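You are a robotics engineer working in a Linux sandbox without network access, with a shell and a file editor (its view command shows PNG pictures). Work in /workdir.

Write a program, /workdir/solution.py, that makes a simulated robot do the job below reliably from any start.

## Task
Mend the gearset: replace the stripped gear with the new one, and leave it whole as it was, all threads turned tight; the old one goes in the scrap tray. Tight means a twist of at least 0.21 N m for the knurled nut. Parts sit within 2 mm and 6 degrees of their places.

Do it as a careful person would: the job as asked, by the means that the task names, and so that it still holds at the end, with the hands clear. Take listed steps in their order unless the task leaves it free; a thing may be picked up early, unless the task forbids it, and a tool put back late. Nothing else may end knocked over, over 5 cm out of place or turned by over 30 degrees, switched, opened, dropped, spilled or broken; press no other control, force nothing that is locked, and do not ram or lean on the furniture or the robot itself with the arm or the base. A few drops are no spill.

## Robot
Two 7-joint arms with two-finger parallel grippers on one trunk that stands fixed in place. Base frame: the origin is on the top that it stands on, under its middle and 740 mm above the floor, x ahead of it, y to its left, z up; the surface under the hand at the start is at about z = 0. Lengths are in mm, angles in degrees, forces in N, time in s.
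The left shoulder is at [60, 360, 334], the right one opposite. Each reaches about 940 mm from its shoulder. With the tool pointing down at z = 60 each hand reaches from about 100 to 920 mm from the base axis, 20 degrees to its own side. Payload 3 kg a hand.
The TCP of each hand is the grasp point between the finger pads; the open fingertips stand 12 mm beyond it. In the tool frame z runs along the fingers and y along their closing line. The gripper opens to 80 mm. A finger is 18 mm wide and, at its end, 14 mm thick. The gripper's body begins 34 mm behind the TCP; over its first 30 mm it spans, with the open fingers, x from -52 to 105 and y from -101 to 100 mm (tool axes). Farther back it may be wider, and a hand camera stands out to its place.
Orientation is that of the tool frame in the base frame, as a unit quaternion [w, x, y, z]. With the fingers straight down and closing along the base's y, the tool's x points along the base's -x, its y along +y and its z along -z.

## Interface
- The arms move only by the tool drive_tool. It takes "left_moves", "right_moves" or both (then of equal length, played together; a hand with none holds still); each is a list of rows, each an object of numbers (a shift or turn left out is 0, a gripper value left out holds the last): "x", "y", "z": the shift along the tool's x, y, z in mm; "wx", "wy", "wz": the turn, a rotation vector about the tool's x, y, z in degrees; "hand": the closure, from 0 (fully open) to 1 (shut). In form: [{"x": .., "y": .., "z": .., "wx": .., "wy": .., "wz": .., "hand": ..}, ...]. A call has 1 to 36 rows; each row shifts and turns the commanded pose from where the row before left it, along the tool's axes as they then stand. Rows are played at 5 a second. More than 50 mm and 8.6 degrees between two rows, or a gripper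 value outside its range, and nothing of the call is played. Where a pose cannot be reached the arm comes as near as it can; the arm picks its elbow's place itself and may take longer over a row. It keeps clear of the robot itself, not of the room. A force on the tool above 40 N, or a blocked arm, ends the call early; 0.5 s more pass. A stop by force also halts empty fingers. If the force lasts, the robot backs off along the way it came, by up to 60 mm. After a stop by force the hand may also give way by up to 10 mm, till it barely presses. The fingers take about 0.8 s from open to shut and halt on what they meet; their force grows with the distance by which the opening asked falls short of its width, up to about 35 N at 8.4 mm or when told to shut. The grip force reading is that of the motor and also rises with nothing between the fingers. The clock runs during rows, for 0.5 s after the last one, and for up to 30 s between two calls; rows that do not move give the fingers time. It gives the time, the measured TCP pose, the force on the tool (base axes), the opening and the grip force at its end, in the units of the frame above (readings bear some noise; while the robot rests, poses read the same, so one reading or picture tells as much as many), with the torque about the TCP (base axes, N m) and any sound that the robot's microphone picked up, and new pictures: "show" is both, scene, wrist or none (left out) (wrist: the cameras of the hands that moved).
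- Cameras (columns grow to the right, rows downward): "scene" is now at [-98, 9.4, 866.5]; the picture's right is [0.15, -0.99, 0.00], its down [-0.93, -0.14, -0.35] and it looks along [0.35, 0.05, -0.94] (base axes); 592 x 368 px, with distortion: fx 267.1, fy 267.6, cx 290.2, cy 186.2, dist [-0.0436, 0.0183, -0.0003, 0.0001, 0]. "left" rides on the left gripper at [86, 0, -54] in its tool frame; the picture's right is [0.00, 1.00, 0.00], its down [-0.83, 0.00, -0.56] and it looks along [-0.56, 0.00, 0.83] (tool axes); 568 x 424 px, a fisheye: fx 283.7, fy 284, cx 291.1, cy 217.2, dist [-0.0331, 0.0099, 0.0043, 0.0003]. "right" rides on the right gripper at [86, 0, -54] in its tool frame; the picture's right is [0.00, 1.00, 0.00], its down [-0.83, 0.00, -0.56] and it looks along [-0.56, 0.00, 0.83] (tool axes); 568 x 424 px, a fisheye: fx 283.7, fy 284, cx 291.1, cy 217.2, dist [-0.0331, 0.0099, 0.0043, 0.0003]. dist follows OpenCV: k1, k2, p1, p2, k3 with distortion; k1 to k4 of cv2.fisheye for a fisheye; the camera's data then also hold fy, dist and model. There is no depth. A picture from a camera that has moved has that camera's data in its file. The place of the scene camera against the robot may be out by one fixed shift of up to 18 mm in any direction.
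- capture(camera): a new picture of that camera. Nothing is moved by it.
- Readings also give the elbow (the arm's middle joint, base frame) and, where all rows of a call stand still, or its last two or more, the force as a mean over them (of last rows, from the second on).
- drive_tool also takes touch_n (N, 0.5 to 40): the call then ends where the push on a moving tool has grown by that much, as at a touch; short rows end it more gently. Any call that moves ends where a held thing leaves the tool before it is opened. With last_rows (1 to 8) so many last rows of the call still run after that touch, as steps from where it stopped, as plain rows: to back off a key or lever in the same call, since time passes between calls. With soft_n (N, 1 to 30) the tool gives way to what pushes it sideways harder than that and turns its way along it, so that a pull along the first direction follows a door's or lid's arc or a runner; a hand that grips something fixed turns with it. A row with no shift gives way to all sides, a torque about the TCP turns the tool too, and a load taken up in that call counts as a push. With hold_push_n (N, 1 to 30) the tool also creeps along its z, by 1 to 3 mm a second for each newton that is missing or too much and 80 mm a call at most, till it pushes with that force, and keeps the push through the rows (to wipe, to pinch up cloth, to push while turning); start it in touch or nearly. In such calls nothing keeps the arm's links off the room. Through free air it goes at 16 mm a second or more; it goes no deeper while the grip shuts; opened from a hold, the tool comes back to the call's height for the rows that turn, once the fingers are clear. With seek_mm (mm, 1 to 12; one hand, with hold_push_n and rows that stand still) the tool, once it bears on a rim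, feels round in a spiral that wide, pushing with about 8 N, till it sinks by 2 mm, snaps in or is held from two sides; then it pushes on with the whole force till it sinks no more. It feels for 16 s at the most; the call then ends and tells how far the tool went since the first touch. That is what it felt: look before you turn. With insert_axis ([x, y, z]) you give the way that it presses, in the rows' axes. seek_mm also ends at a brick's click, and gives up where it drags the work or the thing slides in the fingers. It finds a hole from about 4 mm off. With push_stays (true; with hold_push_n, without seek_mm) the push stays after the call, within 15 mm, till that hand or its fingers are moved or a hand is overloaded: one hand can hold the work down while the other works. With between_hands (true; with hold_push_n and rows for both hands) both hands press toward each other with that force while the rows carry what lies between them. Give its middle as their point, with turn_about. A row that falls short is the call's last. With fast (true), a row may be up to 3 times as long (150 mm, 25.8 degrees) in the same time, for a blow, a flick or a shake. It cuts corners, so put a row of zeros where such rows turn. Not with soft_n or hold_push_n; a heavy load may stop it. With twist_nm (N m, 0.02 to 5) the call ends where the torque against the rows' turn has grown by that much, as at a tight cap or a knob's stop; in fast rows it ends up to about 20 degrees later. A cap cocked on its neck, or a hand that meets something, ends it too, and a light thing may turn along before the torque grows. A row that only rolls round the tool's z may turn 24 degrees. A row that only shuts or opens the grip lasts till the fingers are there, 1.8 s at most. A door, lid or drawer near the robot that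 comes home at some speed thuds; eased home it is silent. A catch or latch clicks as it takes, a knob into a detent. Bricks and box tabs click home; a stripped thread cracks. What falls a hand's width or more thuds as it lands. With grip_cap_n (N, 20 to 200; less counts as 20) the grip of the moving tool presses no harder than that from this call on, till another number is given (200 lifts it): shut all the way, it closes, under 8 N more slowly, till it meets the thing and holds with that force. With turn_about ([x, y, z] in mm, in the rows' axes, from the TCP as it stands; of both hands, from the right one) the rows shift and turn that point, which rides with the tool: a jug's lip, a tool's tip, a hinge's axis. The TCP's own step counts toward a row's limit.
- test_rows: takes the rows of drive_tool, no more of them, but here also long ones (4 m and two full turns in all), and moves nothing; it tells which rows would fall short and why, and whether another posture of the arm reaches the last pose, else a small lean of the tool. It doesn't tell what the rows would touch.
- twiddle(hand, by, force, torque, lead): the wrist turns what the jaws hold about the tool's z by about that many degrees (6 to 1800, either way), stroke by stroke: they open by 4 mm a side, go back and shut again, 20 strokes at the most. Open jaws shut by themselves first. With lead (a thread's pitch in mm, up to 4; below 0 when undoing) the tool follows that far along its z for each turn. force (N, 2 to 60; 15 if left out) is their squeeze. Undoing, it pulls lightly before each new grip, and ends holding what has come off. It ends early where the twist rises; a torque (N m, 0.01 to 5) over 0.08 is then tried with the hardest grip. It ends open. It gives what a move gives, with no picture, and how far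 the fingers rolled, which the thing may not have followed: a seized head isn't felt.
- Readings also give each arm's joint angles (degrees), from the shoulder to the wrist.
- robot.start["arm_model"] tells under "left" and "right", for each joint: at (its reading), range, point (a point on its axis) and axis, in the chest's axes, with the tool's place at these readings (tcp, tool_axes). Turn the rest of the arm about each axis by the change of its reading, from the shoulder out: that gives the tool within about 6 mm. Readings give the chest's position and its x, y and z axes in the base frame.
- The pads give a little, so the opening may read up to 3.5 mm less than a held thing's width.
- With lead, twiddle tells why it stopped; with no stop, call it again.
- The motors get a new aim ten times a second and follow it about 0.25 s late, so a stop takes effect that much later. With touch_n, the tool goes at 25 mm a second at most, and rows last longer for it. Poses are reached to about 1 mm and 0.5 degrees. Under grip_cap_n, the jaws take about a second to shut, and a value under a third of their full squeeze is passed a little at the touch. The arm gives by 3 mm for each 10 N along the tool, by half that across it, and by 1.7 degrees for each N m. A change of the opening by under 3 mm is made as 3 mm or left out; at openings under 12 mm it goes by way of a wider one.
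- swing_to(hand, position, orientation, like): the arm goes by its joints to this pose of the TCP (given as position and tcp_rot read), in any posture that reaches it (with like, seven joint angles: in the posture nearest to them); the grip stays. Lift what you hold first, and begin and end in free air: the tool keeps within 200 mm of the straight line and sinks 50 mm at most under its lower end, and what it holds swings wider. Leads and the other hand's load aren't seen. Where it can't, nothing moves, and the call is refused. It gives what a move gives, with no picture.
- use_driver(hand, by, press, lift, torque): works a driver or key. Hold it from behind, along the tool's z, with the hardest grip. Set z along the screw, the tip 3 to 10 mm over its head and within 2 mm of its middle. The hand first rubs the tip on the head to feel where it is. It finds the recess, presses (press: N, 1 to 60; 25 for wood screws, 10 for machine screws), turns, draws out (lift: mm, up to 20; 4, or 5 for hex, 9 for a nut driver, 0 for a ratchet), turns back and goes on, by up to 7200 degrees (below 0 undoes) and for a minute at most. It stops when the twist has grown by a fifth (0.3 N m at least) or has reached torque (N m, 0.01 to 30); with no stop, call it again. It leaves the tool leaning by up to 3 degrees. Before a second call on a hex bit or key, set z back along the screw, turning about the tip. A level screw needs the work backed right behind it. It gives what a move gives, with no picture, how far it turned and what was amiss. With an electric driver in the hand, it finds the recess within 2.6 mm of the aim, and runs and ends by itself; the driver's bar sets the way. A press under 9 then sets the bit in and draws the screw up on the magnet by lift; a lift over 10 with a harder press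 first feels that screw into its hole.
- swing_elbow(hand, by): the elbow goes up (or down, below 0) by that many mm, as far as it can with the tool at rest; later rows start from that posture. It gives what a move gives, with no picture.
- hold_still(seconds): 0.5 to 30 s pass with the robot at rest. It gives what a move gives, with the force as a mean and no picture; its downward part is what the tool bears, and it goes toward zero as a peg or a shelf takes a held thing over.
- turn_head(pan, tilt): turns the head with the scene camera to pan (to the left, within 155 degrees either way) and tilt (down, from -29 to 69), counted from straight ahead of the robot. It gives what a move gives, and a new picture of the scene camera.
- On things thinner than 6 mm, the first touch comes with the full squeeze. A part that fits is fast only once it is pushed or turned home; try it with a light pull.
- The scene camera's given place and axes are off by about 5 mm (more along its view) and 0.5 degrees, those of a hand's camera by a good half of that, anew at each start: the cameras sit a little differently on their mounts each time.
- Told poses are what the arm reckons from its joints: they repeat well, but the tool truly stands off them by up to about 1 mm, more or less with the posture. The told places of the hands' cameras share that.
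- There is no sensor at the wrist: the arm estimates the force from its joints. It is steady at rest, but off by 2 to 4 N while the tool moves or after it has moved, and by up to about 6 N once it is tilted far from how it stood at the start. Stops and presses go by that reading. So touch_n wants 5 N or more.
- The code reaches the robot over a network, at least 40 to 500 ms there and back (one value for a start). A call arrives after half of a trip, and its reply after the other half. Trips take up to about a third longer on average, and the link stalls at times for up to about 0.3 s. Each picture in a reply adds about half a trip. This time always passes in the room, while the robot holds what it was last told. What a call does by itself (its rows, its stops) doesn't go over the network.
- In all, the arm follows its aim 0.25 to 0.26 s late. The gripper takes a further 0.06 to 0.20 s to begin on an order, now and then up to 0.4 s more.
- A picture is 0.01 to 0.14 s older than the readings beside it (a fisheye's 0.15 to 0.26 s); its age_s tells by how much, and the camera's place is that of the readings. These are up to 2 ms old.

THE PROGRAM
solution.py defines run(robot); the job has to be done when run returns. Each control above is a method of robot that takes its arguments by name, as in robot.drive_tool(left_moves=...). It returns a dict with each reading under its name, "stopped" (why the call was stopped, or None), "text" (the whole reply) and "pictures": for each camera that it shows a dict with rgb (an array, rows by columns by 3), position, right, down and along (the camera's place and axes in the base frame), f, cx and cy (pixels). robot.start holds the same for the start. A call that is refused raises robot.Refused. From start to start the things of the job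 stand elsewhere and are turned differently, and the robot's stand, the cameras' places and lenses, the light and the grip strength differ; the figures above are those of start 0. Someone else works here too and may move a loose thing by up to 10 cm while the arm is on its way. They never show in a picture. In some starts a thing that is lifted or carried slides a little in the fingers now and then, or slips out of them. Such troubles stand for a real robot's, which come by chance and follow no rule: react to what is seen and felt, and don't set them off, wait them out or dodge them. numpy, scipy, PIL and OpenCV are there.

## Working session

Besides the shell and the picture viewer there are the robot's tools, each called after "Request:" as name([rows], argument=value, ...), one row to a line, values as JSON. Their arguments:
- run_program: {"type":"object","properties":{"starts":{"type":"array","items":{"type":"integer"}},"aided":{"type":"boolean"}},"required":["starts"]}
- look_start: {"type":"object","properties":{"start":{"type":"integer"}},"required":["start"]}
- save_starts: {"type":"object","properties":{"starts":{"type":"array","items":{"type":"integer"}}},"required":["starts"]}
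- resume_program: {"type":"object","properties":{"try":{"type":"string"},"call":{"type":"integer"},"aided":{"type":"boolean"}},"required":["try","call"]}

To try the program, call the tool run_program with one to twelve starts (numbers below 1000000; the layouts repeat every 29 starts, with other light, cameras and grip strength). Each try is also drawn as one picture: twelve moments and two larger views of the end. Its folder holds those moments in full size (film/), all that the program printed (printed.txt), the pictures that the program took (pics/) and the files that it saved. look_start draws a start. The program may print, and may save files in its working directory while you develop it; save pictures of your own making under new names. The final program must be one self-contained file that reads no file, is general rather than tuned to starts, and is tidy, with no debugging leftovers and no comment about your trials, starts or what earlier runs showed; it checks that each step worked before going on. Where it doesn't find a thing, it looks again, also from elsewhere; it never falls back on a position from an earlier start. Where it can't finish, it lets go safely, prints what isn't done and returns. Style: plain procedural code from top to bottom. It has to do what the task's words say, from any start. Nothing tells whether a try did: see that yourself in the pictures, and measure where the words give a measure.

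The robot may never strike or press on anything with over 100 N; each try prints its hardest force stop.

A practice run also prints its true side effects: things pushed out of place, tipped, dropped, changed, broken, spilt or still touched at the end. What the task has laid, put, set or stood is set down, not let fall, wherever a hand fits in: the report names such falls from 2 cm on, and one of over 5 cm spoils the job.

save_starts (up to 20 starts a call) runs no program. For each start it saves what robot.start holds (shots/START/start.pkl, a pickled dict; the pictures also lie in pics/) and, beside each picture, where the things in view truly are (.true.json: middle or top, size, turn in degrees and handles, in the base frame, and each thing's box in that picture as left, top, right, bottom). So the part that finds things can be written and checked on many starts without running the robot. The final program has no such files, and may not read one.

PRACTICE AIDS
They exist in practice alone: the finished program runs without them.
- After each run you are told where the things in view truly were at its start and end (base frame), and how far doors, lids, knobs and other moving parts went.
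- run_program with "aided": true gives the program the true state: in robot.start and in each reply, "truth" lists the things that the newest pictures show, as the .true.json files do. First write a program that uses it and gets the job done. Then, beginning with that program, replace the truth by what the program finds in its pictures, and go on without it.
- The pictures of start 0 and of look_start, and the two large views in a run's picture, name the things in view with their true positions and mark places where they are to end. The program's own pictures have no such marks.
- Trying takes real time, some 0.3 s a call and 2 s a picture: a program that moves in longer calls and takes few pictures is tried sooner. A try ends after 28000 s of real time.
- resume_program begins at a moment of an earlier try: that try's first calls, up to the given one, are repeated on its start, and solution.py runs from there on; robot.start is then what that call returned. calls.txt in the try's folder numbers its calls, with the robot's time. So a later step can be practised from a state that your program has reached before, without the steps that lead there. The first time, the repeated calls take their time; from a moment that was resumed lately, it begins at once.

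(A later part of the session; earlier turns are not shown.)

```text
   TRUTH cal [('new gear', [95.0, -120.0, 7.0], 27.0, 0), ('planet gear', [213.0, -21.0, 72.0], -90.0, 0), ('planet gear', [213.0, 41.0, 72.0], -90.0, 0), ('retainer plate', [186.0, 10.0, 87.0], -90.0, 0), ('spacer sleeve', [195.0, 10.0, 103.0], -90.0, 0), ('knurled nut', [195.0, 10.0, 117.0], -90.0, 0), ('stripped gear', [159.0, 10.0, 72.0], -90.0, 0)]
   t=22.2 p=[196.0, 10.4, 149.6] q=[-0.001, -0.707, 0.707, -0.001] F=[-0.9, 1.2, 0.7] M=[-0.08, 0.14, 0.07] w=79.9 g=0.0 j=[41.0, -6.1, 30.0, 157.1, 6.4, 28.4, -24.7] stop=None
   TRUTH cal [('new gear', [95.0, -120.0, 7.0], 27.0, 0), ('planet gear', [213.0, -21.0, 72.0], -90.0, 0), ('planet gear', [213.0, 41.0, 72.0], -90.0, 0), ('retainer plate', [186.0, 10.0, 87.0], -90.0, 0), ('spacer sleeve', [195.0, 10.0, 103.0], -90.0, 0), ('knurled nut', [195.0, 10.0, 117.0], -90.0, 0), ('stripped gear', [159.0, 10.0, 72.0], -90.0, 0)]
   t=25.5 p=[195.9, 10.2, 149.4] q=[0.001, 0.002, 1.0, -0.001] F=[-0.7, 1.4, 1.1] M=[-0.14, -0.05, 0.0] w=79.9 g=0.2 j=[32.7, -6.8, 38.8, 157.1, 8.6, 28.5, 64.0] stop=None
   TRUTH cal [('new gear', [95.0, -120.0, 7.0], 27.0, 0), ('planet gear', [213.0, -21.0, 72.0], -90.0, 0), ('planet gear', [213.0, 41.0, 72.0], -90.0, 0), ('retainer plate', [186.0, 10.0, 87.0], -90.0, 0), ('spacer sleeve', [195.0, 10.0, 103.0], -90.0, 0), ('knurled nut', [195.0, 10.0, 117.0], -90.0, 0), ('stripped gear', [159.0, 10.0, 72.0], -90.0, 0)]
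   t=27.2 p=[216.4, 9.9, 189.3] q=[-0.217, -0.001, 0.976, 0.002] F=[-2.3, 0.8, 0.4] M=[-0.08, -0.06, -0.17] w=79.9 g=0.1 j=[31.9, -4.6, 27.6, 145.7, 29.1, 55.5, 38.8] stop=None
   TRUTH cal [('new gear', [95.0, -120.0, 7.0], 27.0, 0), ('planet gear', [213.0, -21.0, 72.0], -90.0, 0), ('planet gear', [213.0, 41.0, 72.0], -90.0, 0), ('retainer plate', [186.0, 10.0, 87.0], -90.0, 0), ('knurled nut', [195.0, 10.0, 117.0], -90.0, 0), ('stripped gear', [159.0, 10.0, 72.0], -90.0, 0)]

start 18: the program ran to its end; ended at 32 s after 18 calls; force stops 0; side effects: none; picture: runs/007_start18/film.png
truly, at the start (base frame, mm): new gear middle [257.0, -165.0, 7.0], turned -42.0 degrees; planet gear middle [263.0, -21.0, 72.0], turned -90.0 degrees; planet gear middle [263.0, 41.0, 72.0], turned -90.0 degrees; retainer plate middle [236.0, 10.0, 87.0], turned -90.0 degrees; knurled nut middle [245.0, 10.0, 117.0], turned -90.0 degrees; stripped gear middle [209.0, 10.0, 72.0], turned -90.0 degrees; scrap top [118.0, 161.0, 4.0], turned -71.0 degrees; lid middle [690.0, 370.0, 153.0], turned -90.0 degrees; lubricant can middle [690.0, 370.0, 81.0], turned -90.0 degrees; gear leaflet middle [519.0, -79.0, 133.0], turned -101.0 degrees; yellow parts bin middle [620.0, -460.0, 63.0], turned -87.0 degrees
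truly, at the end (base frame, mm): new gear middle [257.0, -165.0, 7.0], turned -42.0 degrees; planet gear middle [263.0, -21.0, 72.0], turned -90.0 degrees; planet gear middle [263.0, 41.0, 72.0], turned -90.0 degrees; retainer plate middle [236.0, 10.0, 87.0], turned -90.0 degrees; knurled nut middle [245.0, 10.0, 117.0], turned -90.0 degrees; stripped gear middle [209.0, 10.0, 72.0], turned -90.0 degrees; scrap top [118.0, 161.0, 4.0], turned -71.0 degrees; scrap tray middle [118.0, 161.0, 14.0], turned -71.0 degrees; gear leaflet middle [519.0, -79.0, 133.0], turned -101.0 degrees; lid middle [690.0, 370.0, 153.0], turned -90.0 degrees; lubricant can middle [690.0, 370.0, 81.0], turned -90.0 degrees; enamel mug middle [235.0, -360.0, 40.0], turned -177.0 degrees
 w=80.1 g=0.1 j=[42.3, -11.0, 21.9, 152.3, 6.6, 38.2, -121.5] stop=None
   TRUTH cal [('new gear', [257.0, -165.0, 7.0], -42.0, 0), ('planet gear', [263.0, -21.0, 72.0], -90.0, 0), ('planet gear', [263.0, 41.0, 72.0], -90.0, 0), ('retainer plate', [236.0, 10.0, 87.0], -90.0, 0), ('spacer sleeve', [245.0, 10.0, 103.0], -90.0, 0), ('knurled nut', [245.0, 10.0, 117.0], -90.0, 0), ('stripped gear', [209.0, 10.0, 72.0], -90.0, 0)]
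   t=21.3 p=[245.1, 9.9, 150.1] q=[0.001, 1.0, 0.001, 0.0] F=[-0.3, 1.0, 2.1] M=[-0.1, -0.3, 0.18] w=80.1 g=0.1 j=[41.1, -2.8, 22.7, 153.7, 2.2, 29.1, -118.2] stop=None
   TRUTH cal [('new gear', [257.0, -165.0, 7.0], -42.0, 0), ('planet gear', [263.0, -21.0, 72.0], -90.0, 0), ('planet gear', [263.0, 41.0, 72.0], -90.0, 0), ('retainer plate', [236.0, 10.0, 87.0], -90.0, 0), ('spacer sleeve', [245.0, 10.0, 103.0], -90.0, 0), ('knurled nut', [245.0, 10.0, 117.0], -90.0, 0), ('stripped gear', [209.0, 10.0, 72.0], -90.0, 0)]
   t=25.2 p=[245.0, 9.6, 150.0] q=[0.001, -0.707, 0.708, 0.001] F=[-1.3, 0.7, 0.4] M=[-0.28, -0.17, 0.13] w=80.1 g=0.1 j=[37.2, -3.0, 26.7, 153.8, 2.9, 28.9, -28.6] stop=None
   TRUTH cal [('new gear', [257.0, -165.0, 7.0], -42.0, 0), ('planet gear', [263.0, -21.0, 72.0], -90.0, 0), ('planet gear', [263.0, 41.0, 72.0], -90.0, 0), ('retainer plate', [236.0, 10.0, 87.0], -90.0, 0), ('spacer sleeve', [245.0, 10.0, 103.0], -90.0, 0), ('knurled nut', [245.0, 10.0, 117.0], -90.0, 0), ('stripped gear', [209.0, 10.0, 72.0], -90.0, 0)]
   t=29.2 p=[244.9, 9.2, 149.7] q=[-0.002, 0.001, 1.0, 0.0] F=[-0.4, 1.1, 2.1] M=[-0.31, -0.16, 0.12] w=80.1 g=0.1 j=[33.1, -3.1, 30.9, 153.8, 3.6, 29.1, 60.8] stop=None
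   TRUTH cal [('new gear', [257.0, -165.0, 7.0], -42.0, 0), ('planet gear', [263.0, -21.0, 72.0], -90.0, 0), ('planet gear', [263.0, 41.0, 72.0], -90.0, 0), ('retainer plate', [236.0, 10.0, 87.0], -90.0, 0), ('spacer sleeve', [245.0, 10.0, 103.0], -90.0, 0), ('knurled nut', [245.0, 10.0, 117.0], -90.0, 0), ('stripped gear', [209.0, 10.0, 72.0], -90.0, 0)]
   t=31.5 p=[264.5, 9.7, 190.3] q=[-0.215, -0.002, 0.977, 0.0] F=[-1.8, 0.3, -0.9] M=[-0.04, -0.55, 0.11] w=80.1 g=0.0 j=[30.0, -0.2, 24.1, 140.6, 23.9, 57.3, 37.7] stop=None
   TRUTH cal [('new gear', [257.0, -165.0, 7.0], -42.0, 0), ('planet gear', [263.0, -21.0, 72.0], -90.0, 0), ('planet gear', [263.0, 41.0, 72.0], -90.0, 0), ('retainer plate', [236.0, 10.0, 87.0], -90.0, 0), ('knurled nut', [245.0, 10.0, 117.0], -90.0, 0), ('stripped gear', [209.0, 10.0, 72.0], -90.0, 0)]

start 21: the program ran to its end; ended at 31 s after 18 calls; force stops 0; side effects: none; picture: runs/007_start21/film.png
truly, at the start (base frame, mm): new gear middle [217.0, -360.0, 7.0], turned 59.0 degrees; planet gear middle [213.0, -171.0, 72.0], turned -90.0 degrees; planet gear middle [213.0, -109.0, 72.0], turned -90.0 degrees; retainer plate middle [186.0, -140.0, 87.0], turned -90.0 degrees; spacer sleeve middle [195.0, -140.0, 103.0], turned -90.0 degrees; knurled nut middle [195.0, -140.0, 117.0], turned -90.0 degrees; stripped gear middle [159.0, -140.0, 72.0], turned -90.0 degrees; scrap top [144.0, 40.0, 4.0], turned -76.0 degrees; gear leaflet middle [405.0, -103.0, 133.0], turned -99.0 degrees; lid middle [640.0, 220.0, 153.0], turned -90.0 degrees; lubricant can middle [640.0, 220.0, 81.0], turned -90.0 degrees; enamel mug middle [185.0, -510.0, 40.0], turned -177.0 degrees; yellow parts bin middle [570.0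, -610.0, 63.0], turned -87.0 degrees
truly, at the end (base frame, mm): new gear middle [217.0, -360.0, 7.0], turned 59.0 degrees; planet gear middle [213.0, -171.0, 72.0], turned -90.0 degrees; planet gear middle [213.0, -109.0, 72.0], turned -90.0 degrees; retainer plate middle [186.0, -140.0, 87.0], turned -90.0 degrees; spacer sleeve middle [195.0, -140.0, 103.0], turned -90.0 degrees; knurled nut middle [195.0, -140.0, 117.0], turned -90.0 degrees; stripped gear middle [159.0, -140.0, 72.0], turned -90.0 degrees; scrap top [144.0, 40.0, 4.0], turned -76.0 degrees; gear leaflet middle [405.0, -103.0, 133.0], turned -99.0 degrees; scrap tray middle [144.0, 40.0, 14.0], turned -76.0 degrees; enamel mug middle [185.0, -510.0, 40.0], turned -177.0 degrees; yellow parts bin middle [570.0, -610.0, 63.0], turned -87.0 degrees
stop=None
   TRUTH cal [('new gear', [217.0, -360.0, 7.0], 59.0, 0), ('planet gear', [213.0, -171.0, 72.0], -90.0, 0), ('planet gear', [213.0, -109.0, 72.0], -90.0, 0), ('retainer plate', [186.0, -140.0, 87.0], -90.0, 0), ('spacer sleeve', [195.0, -140.0, 103.0], -90.0, 0), ('knurled nut', [195.0, -140.0, 117.0], -90.0, 0), ('stripped gear', [159.0, -140.0, 72.0], -90.0, 0)]
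   t=21.6 p=[194.9, -139.7, 149.4] q=[-0.002, 1.0, -0.001, 0.001] F=[-0.5, 0.9, -0.2] M=[-0.26, -0.05, -0.01] w=80.0 g=0.1 j=[22.5, 19.1, 51.3, 132.9, -25.0, 37.7, -87.5] stop=None
   TRUTH cal [('new gear', [217.0, -360.0, 7.0], 59.0, 0), ('planet gear', [213.0, -171.0, 72.0], -90.0, 0), ('planet gear', [213.0, -109.0, 72.0], -90.0, 0), ('retainer plate', [186.0, -140.0, 87.0], -90.0, 0), ('spacer sleeve', [195.0, -140.0, 103.0], -90.0, 0), ('knurled nut', [195.0, -140.0, 117.0], -90.0, 0), ('stripped gear', [159.0, -140.0, 72.0], -90.0, 0)]
   t=25.1 p=[195.7, -139.5, 149.7] q=[0.0, 0.706, 0.708, 0.0] F=[-1.9, 0.5, -0.3] M=[-0.13, -0.4, 0.15] w=80.0 g=0.1 j=[37.4, 14.7, 36.6, 133.6, -15.1, 35.5, -4.5] stop=None
   TRUTH cal [('new gear', [217.0, -360.0, 7.0], 59.0, 0), ('planet gear', [213.0, -171.0, 72.0], -90.0, 0), ('planet gear', [213.0, -109.0, 72.0], -90.0, 0), ('retainer plate', [186.0, -140.0, 87.0], -90.0, 0), ('spacer sleeve', [195.0, -140.0, 103.0], -90.0, 0), ('knurled nut', [195.0, -140.0, 117.0], -90.0, 0), ('stripped gear', [159.0, -140.0, 72.0], -90.0, 0)]
   t=28.6 p=[195.2, -139.7, 149.6] q=[0.0, -0.001, 1.0, 0.0] F=[-0.8, -0.5, -1.0] M=[-0.04, -0.12, -0.12] w=80.0 g=0.2 j=[50.3, 12.8, 24.0, 133.8, -9.2, 34.7, 81.5] stop=None
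   TRUTH cal [('new gear', [217.0, -360.0, 7.0], 59.0, 0), ('planet gear', [213.0, -171.0, 72.0], -90.0, 0), ('planet gear', [213.0, -109.0, 72.0], -90.0, 0), ('retainer plate', [186.0, -140.0, 87.0], -90.0, 0), ('spacer sleeve', [195.0, -140.0, 103.0], -90.0, 0), ('knurled nut', [195.0, -140.0, 117.0], -90.0, 0), ('stripped gear', [159.0, -140.0, 72.0], -90.0, 0)]
   t=30.4 p=[215.1, -139.7, 189.4] q=[-0.216, 0.0, 0.976, 0.001] F=[0.1, 0.9, -3.0] M=[0.0, 0.08, 0.04] w=80.0 g=0.1 j=[37.4, 14.5, 29.9, 124.4, 19.3, 54.7, 54.3] stop=None
   TRUTH cal [('new gear', [217.0, -360.0, 7.0], 59.0, 0), ('planet gear', [213.0, -171.0, 72.0], -90.0, 0), ('planet gear', [213.0, -109.0, 72.0], -90.0, 0), ('retainer plate', [186.0, -140.0, 87.0], -90.0, 0), ('knurled nut', [195.0, -140.0, 117.0], -90.0, 0), ('stripped gear', [159.0, -140.0, 72.0], -90.0, 0)]

start 24: the program ran to its end; ended at 30 s after 18 calls; force stops 0; side effects: none; picture: runs/007_start24/film.png
truly, at the start (base frame, mm): new gear middle [130.0, -161.0, 7.0], turned -157.0 degrees; planet gear middle [263.0, -71.0, 72.0], turned -90.0 degrees; planet gear middle [263.0, -9.0, 72.0], turned -90.0 degrees; retainer plate middle [236.0, -40.0, 87.0], turned -90.0 degrees; knurled nut middle [245.0, -40.0, 117.0], turned -90.0 degrees; stripped gear middle [209.0, -40.0, 72.0], turned -90.0 degrees; scrap top [199.0, 169.0, 4.0], turned -100.0 degrees; lid middle [690.0, 320.0, 153.0], turned -90.0 degrees; lubricant can middle [690.0, 320.0, 81.0], turned -90.0 degrees; yellow parts bin middle [620.0, -510.0, 63.0], turned -87.0 degrees; gear leaflet middle [434.0, -51.0, 133.0], turned -92.0 degrees
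truly, at the end (base frame, mm): new gear middle [130.0, -161.0, 7.0], turned -157.0 degrees; planet gear middle [263.0, -71.0, 72.0], turned -90.0 degrees; planet gear middle [263.0, -9.0, 72.0], turned -90.0 degrees; retainer plate middle [236.0, -40.0, 87.0], turned -90.0 degrees; spacer sleeve middle [245.0, -40.0, 103.0], turned -90.0 degrees; knurled nut middle [245.0, -40.0, 117.0], turned -90.0 degrees; stripped gear middle [209.0, -40.0, 72.0], turned -90.0 degrees; scrap top [199.0, 169.0, 4.0], turned -100.0 degrees; gear leaflet middle [434.0, -51.0, 133.0], turned -92.0 degrees; scrap tray middle [199.0, 169.0, 14.0], turned -100.0 degrees; enamel mug middle [235.0, -410.0, 40.0], turned -177.0 degrees; yellow parts bin middle [620.0, -510.0, 63.0], turned -87.0 degrees
.6, 28.4, 147.6, 5.0, 38.3, -118.4] stop=None
   TRUTH cal [('new gear', [130.0, -161.0, 7.0], -157.0, 0), ('planet gear', [263.0, -71.0, 72.0], -90.0, 0), ('planet gear', [263.0, -9.0, 72.0], -90.0, 0), ('retainer plate', [236.0, -40.0, 87.0], -90.0, 0), ('spacer sleeve', [245.0, -40.0, 103.0], -90.0, 0), ('knurled nut', [245.0, -40.0, 117.0], -90.0, 0), ('stripped gear', [209.0, -40.0, 72.0], -90.0, 0)]
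   t=20.2 p=[244.1, -39.9, 149.7] q=[0.0, 1.0, 0.0, 0.001] F=[0.1, -0.8, -1.2] M=[-0.03, -0.01, 0.2] w=80.0 g=0.1 j=[36.4, 1.3, 28.7, 148.9, -1.4, 29.9, -113.7] stop=None
   TRUTH cal [('new gear', [130.0, -161.0, 7.0], -157.0, 0), ('planet gear', [263.0, -71.0, 72.0], -90.0, 0), ('planet gear', [263.0, -9.0, 72.0], -90.0, 0), ('retainer plate', [236.0, -40.0, 87.0], -90.0, 0), ('spacer sleeve', [245.0, -40.0, 103.0], -90.0, 0), ('knurled nut', [245.0, -40.0, 117.0], -90.0, 0), ('stripped gear', [209.0, -40.0, 72.0], -90.0, 0)]
   t=23.9 p=[243.8, -39.6, 149.8] q=[0.0, 0.706, 0.708, 0.001] F=[-0.5, -0.5, -0.8] M=[0.03, -0.03, 0.25] w=80.0 g=0.1 j=[37.6, 1.2, 27.5, 148.9, -1.5, 30.0, -23.4] stop=None
   TRUTH cal [('new gear', [130.0, -161.0, 7.0], -157.0, 0), ('planet gear', [263.0, -71.0, 72.0], -90.0, 0), ('planet gear', [263.0, -9.0, 72.0], -90.0, 0), ('retainer plate', [236.0, -40.0, 87.0], -90.0, 0), ('spacer sleeve', [245.0, -40.0, 103.0], -90.0, 0), ('knurled nut', [245.0, -40.0, 117.0], -90.0, 0), ('stripped gear', [209.0, -40.0, 72.0], -90.0, 0)]
   t=27.6 p=[243.8, -39.8, 149.7] q=[0.0, 0.0, 1.0, 0.002] F=[-0.5, 1.4, -1.3] M=[-0.25, 0.0, 0.05] w=80.0 g=0.0 j=[38.9, 1.3, 26.2, 148.8, -1.3, 30.1, 66.3] stop=None
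   TRUTH cal [('new gear', [130.0, -161.0, 7.0], -157.0, 0), ('planet gear', [263.0, -71.0, 72.0], -90.0, 0), ('planet gear', [263.0, -9.0, 72.0], -90.0, 0), ('retainer plate', [236.0, -40.0, 87.0], -90.0, 0), ('spacer sleeve', [245.0, -40.0, 103.0], -90.0, 0), ('knurled nut', [245.0, -40.0, 117.0], -90.0, 0), ('stripped gear', [209.0, -40.0, 72.0], -90.0, 0)]
   t=29.7 p=[264.0, -39.7, 190.5] q=[-0.218, 0.001, 0.976, -0.001] F=[-0.7, 0.0, -1.2] M=[0.12, 0.17, -0.08] w=80.0 g=0.1 j=[33.3, 3.7, 22.9, 136.2, 23.3, 57.1, 40.5] stop=None
   TRUTH cal [('new gear', [130.0, -161.0, 7.0], -157.0, 0), ('planet gear', [263.0, -71.0, 72.0], -90.0, 0), ('planet gear', [263.0, -9.0, 72.0], -90.0, 0), ('retainer plate', [236.0, -40.0, 87.0], -90.0, 0), ('knurled nut', [245.0, -40.0, 117.0], -90.0, 0), ('stripped gear', [209.0, -40.0, 72.0], -90.0, 0)]
```

```bash
cd /workdir; ls; ls dev; cat dev/lib.py; cat dev/e5.py; ls -la --time-style=full-iso runs/007_start*/shots.pkl
```

```text
dev
pics
runs
shots
solution.py
start0
a.png
b.png
crop.py
e1.py
e2.py
e3.py
e4.py
e5.py
lay.py
lib.py
m1.py
m2.py
pr.py
sheet.py
sheet0.png
sheet1.png
sheet2.png
sheet3.png
summ.py
trk.py
vis0.py
import numpy as np, cv2, pickle
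from scipy.spatial.transform import Rotation as Rot

def rot_of(q):
    return Rot.from_quat([q[1],q[2],q[3],q[0]]).as_matrix()
def quat_of(R):
    x,y,z,w=Rot.from_matrix(R).as_quat(); return [float(w),float(x),float(y),float(z)]
def down(yaw, tilt=0):
    R0=np.diag([-1.,1,-1])
    return Rot.from_euler('z',yaw,degrees=True).as_matrix()@R0@Rot.from_euler('y',tilt,degrees=True).as_matrix()
class S: last=None
def pose(h):
    return np.array(S.last[h+'_position'],float), rot_of(S.last[h+'_tcp_rot'])
def rows_to(p0,R0,p1,R1,step=45,astep=8):
    rv=Rot.from_matrix(R0.T@R1).as_rotvec()
    n=int(max(1,np.ceil(np.linalg.norm(p1-p0)/step),np.ceil(np.degrees(np.linalg.norm(rv))/astep)))
    rows=[]
    for i in range(n):
        Ri=R0@Rot.from_rotvec(rv*i/n).as_matrix()
        d=Ri.T@(p1-p0)/n; w=np.degrees(rv)/n
        rows.append(dict(x=float(d[0]),y=float(d[1]),z=float(d[2]),wx=float(w[0]),wy=float(w[1]),wz=float(w[2])))
    return rows
def brief(r,h):
    return f"t={r['time_s']} p={r[h+'_position']} q={r[h+'_tcp_rot']} F={r[h+'_contact_force']} M={r[h+'_moment']} w={r[h+'_gripper_width']} g={r[h+'_grasp_force']} j={r[h+'_joint angles']} stop={r['stopped']}"
def drive(robot,h,rows,**k):
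    for i in range(0,len(rows),36):
        S.last=robot.drive_tool(**{h+'_moves':rows[i:i+36]},**k)
    print('  ',brief(S.last,h))
    return S.last
def go(robot,h,p,R=None,step=45,astep=8,hand=None,**k):
    p0,R0=pose(h)
    rows=rows_to(p0,R0,np.array(p,float),R0 if R is None else R,step,astep)
    if hand is not None: rows[0]['hand']=hand
    return drive(robot,h,rows,**k)
def truth(r,name):
    t=r['truth']
    if isinstance(t,dict): t=t.get('things',t)
    return [x for x in t if x['name']==name]

# ---- commanded-pose tracking
CMD={}
def sync(h): CMD[h]=pose(h)
def mv(robot,h,p=None,R=None,step=45,astep=8,hand=None,still=0,**k):
    if h not in CMD: sync(h)
    p0,R0=CMD[h]
    p=p0 if p is None else np.array(p,float); R=R0 if R is None else R
    rows=rows_to(p0,R0,p,R,step,astep)
    if hand is not None: rows[0]['hand']=hand
    rows+= [dict(x=0.)]*still
    r=drive(robot,h,rows,**k)
    CMD[h]=(p,R)
    if r['stopped'] or np.linalg.norm(pose(h)[0]-p)>4: sync(h); print('   resync',r['text'].split('\n')[0:1])
    return r
def grip(robot,h,w,**k):
    return drive(robot,h,[dict(hand=float(np.clip(1-w/80,0,1)))],**k)
def extra(r):
    keep=[l for l in r['text'].split('\n') if not l.startswith(('left_','right_','chest','head pan','time_s'))]
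    print('   TEXT',keep)
SHOTS=[]
def snap(robot,h,tag=''):
    r=robot.capture(camera=h); SHOTS.append(dict(tag=tag,h=h,pic=r['pictures'][h],pose=(S.last[h+'_position'],S.last[h+'_tcp_rot']),truth=r.get('truth')))
    if 'truth' in r:
        print('   TRUTH',tag,[(t['name'],t['centre'],t['yaw'],t['tilt']) for t in r['truth'] if t['name'] in('knurled nut','spacer sleeve','retainer plate','stripped gear','new gear','planet gear')])
    return r

def mv2(robot,tl,tr,still=1,**k):
    rows={}
    for h,(p,R) in(('left',tl),('right',tr)):
        if h not in CMD: sync(h)
    n=max(len(rows_to(*CMD[h],np.array(t[0],float),t[1])) for h,t in(('left',tl),('right',tr)))
    for h,(p,R) in(('left',tl),('right',tr)):
        p0,R0=CMD[h]; p=np.array(p,float); rv=Rot.from_matrix(R0.T@R).as_rotvec(); rr=[]
        for i in range(n):
            d=(R0@Rot.from_rotvec(rv*i/n).as_matrix()).T@(p-p0)/n; w=np.degrees(rv)/n
            rr.append(dict(x=d[0],y=d[1],z=d[2],wx=w[0],wy=w[1],wz=w[2]))
        rows[h+'_moves']=rr+[dict(x=0.)]*still; CMD[h]=(p,R)
    S.last=r=robot.drive_tool(**rows,**k)
    for h in('left','right'): print('  ',brief(r,h))
    for h,pic in r['pictures'].items():
        SHOTS.append(dict(tag='survey',h=h,pic=pic,pose=(r[h+'_position'],r[h+'_tcp_rot']) if h!='scene' else None,truth=r.get('truth'),joints=r.get(h+'_joint angles')))
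    return r
def run(robot):
    S.last=robot.start
    c=np.array(truth(robot.start,'knurled nut')[0]['centre'])
    mv2(robot,([470,200,400],down(0,30)),([470,-200,400],down(0,30)),show='wrist')
    mv2(robot,([290,170,380],down(0,30)),([290,-170,380],down(0,30)),show='wrist')
    mv2(robot,([480,360,400],down(0)),([480,-360,400],down(0)),show='scene')
    h,sg=('left',-1) if c[1]<0 else ('right',1)
    for p,yaw,t in (((0,0,330),0,0),((0,0,200),0,0),((0,0,200),90,0),((0,0,200),180,0),((0,0,150),180,0),((0,0,150),90,0),((0,0,150),0,0),((20,0,190),0,25)):
        mv(robot,h,np.array(p)+[c[0],c[1],0],down(sg*yaw,t),still=1)
        if p[2]<300: snap(robot,h,'cal')
    pickle.dump(dict(shots=SHOTS,start=robot.start),open('shots.pkl','wb'))
-rw-r--r-- 1 agent agent 10731279 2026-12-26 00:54:07.214121676 +0000 runs/007_start0/shots.pkl
-rw-r--r-- 1 agent agent 10730479 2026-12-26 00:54:19.774121676 +0000 runs/007_start10/shots.pkl
-rw-r--r-- 1 agent agent 10728768 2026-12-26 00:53:46.350121676 +0000 runs/007_start12/shots.pkl
-rw-r--r-- 1 agent agent 10728981 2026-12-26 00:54:09.178121676 +0000 runs/007_start13/shots.pkl
-rw-r--r-- 1 agent agent 10730870 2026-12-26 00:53:46.018121676 +0000 runs/007_start15/shots.pkl
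-rw-r--r-- 1 agent agent 10729026 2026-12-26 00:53:49.570121676 +0000 runs/007_start17/shots.pkl
-rw-r--r-- 1 agent agent 10730794 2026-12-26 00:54:18.762121676 +0000 runs/007_start18/shots.pkl
-rw-r--r-- 1 agent agent 10730598 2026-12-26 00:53:44.494121676 +0000 runs/007_start2/shots.pkl
-rw-r--r-- 1 agent agent 10730540 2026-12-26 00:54:23.878121676 +0000 runs/007_start21/shots.pkl
-rw-r--r-- 1 agent agent 10730151 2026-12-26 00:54:07.194121676 +0000 runs/007_start24/shots.pkl
-rw-r--r-- 1 agent agent 10730903 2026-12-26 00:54:23.210121676 +0000 runs/007_start4/shots.pkl
-rw-r--r-- 1 agent agent 10730459 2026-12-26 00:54:05.038121676 +0000 runs/007_start7/shots.pkl
```

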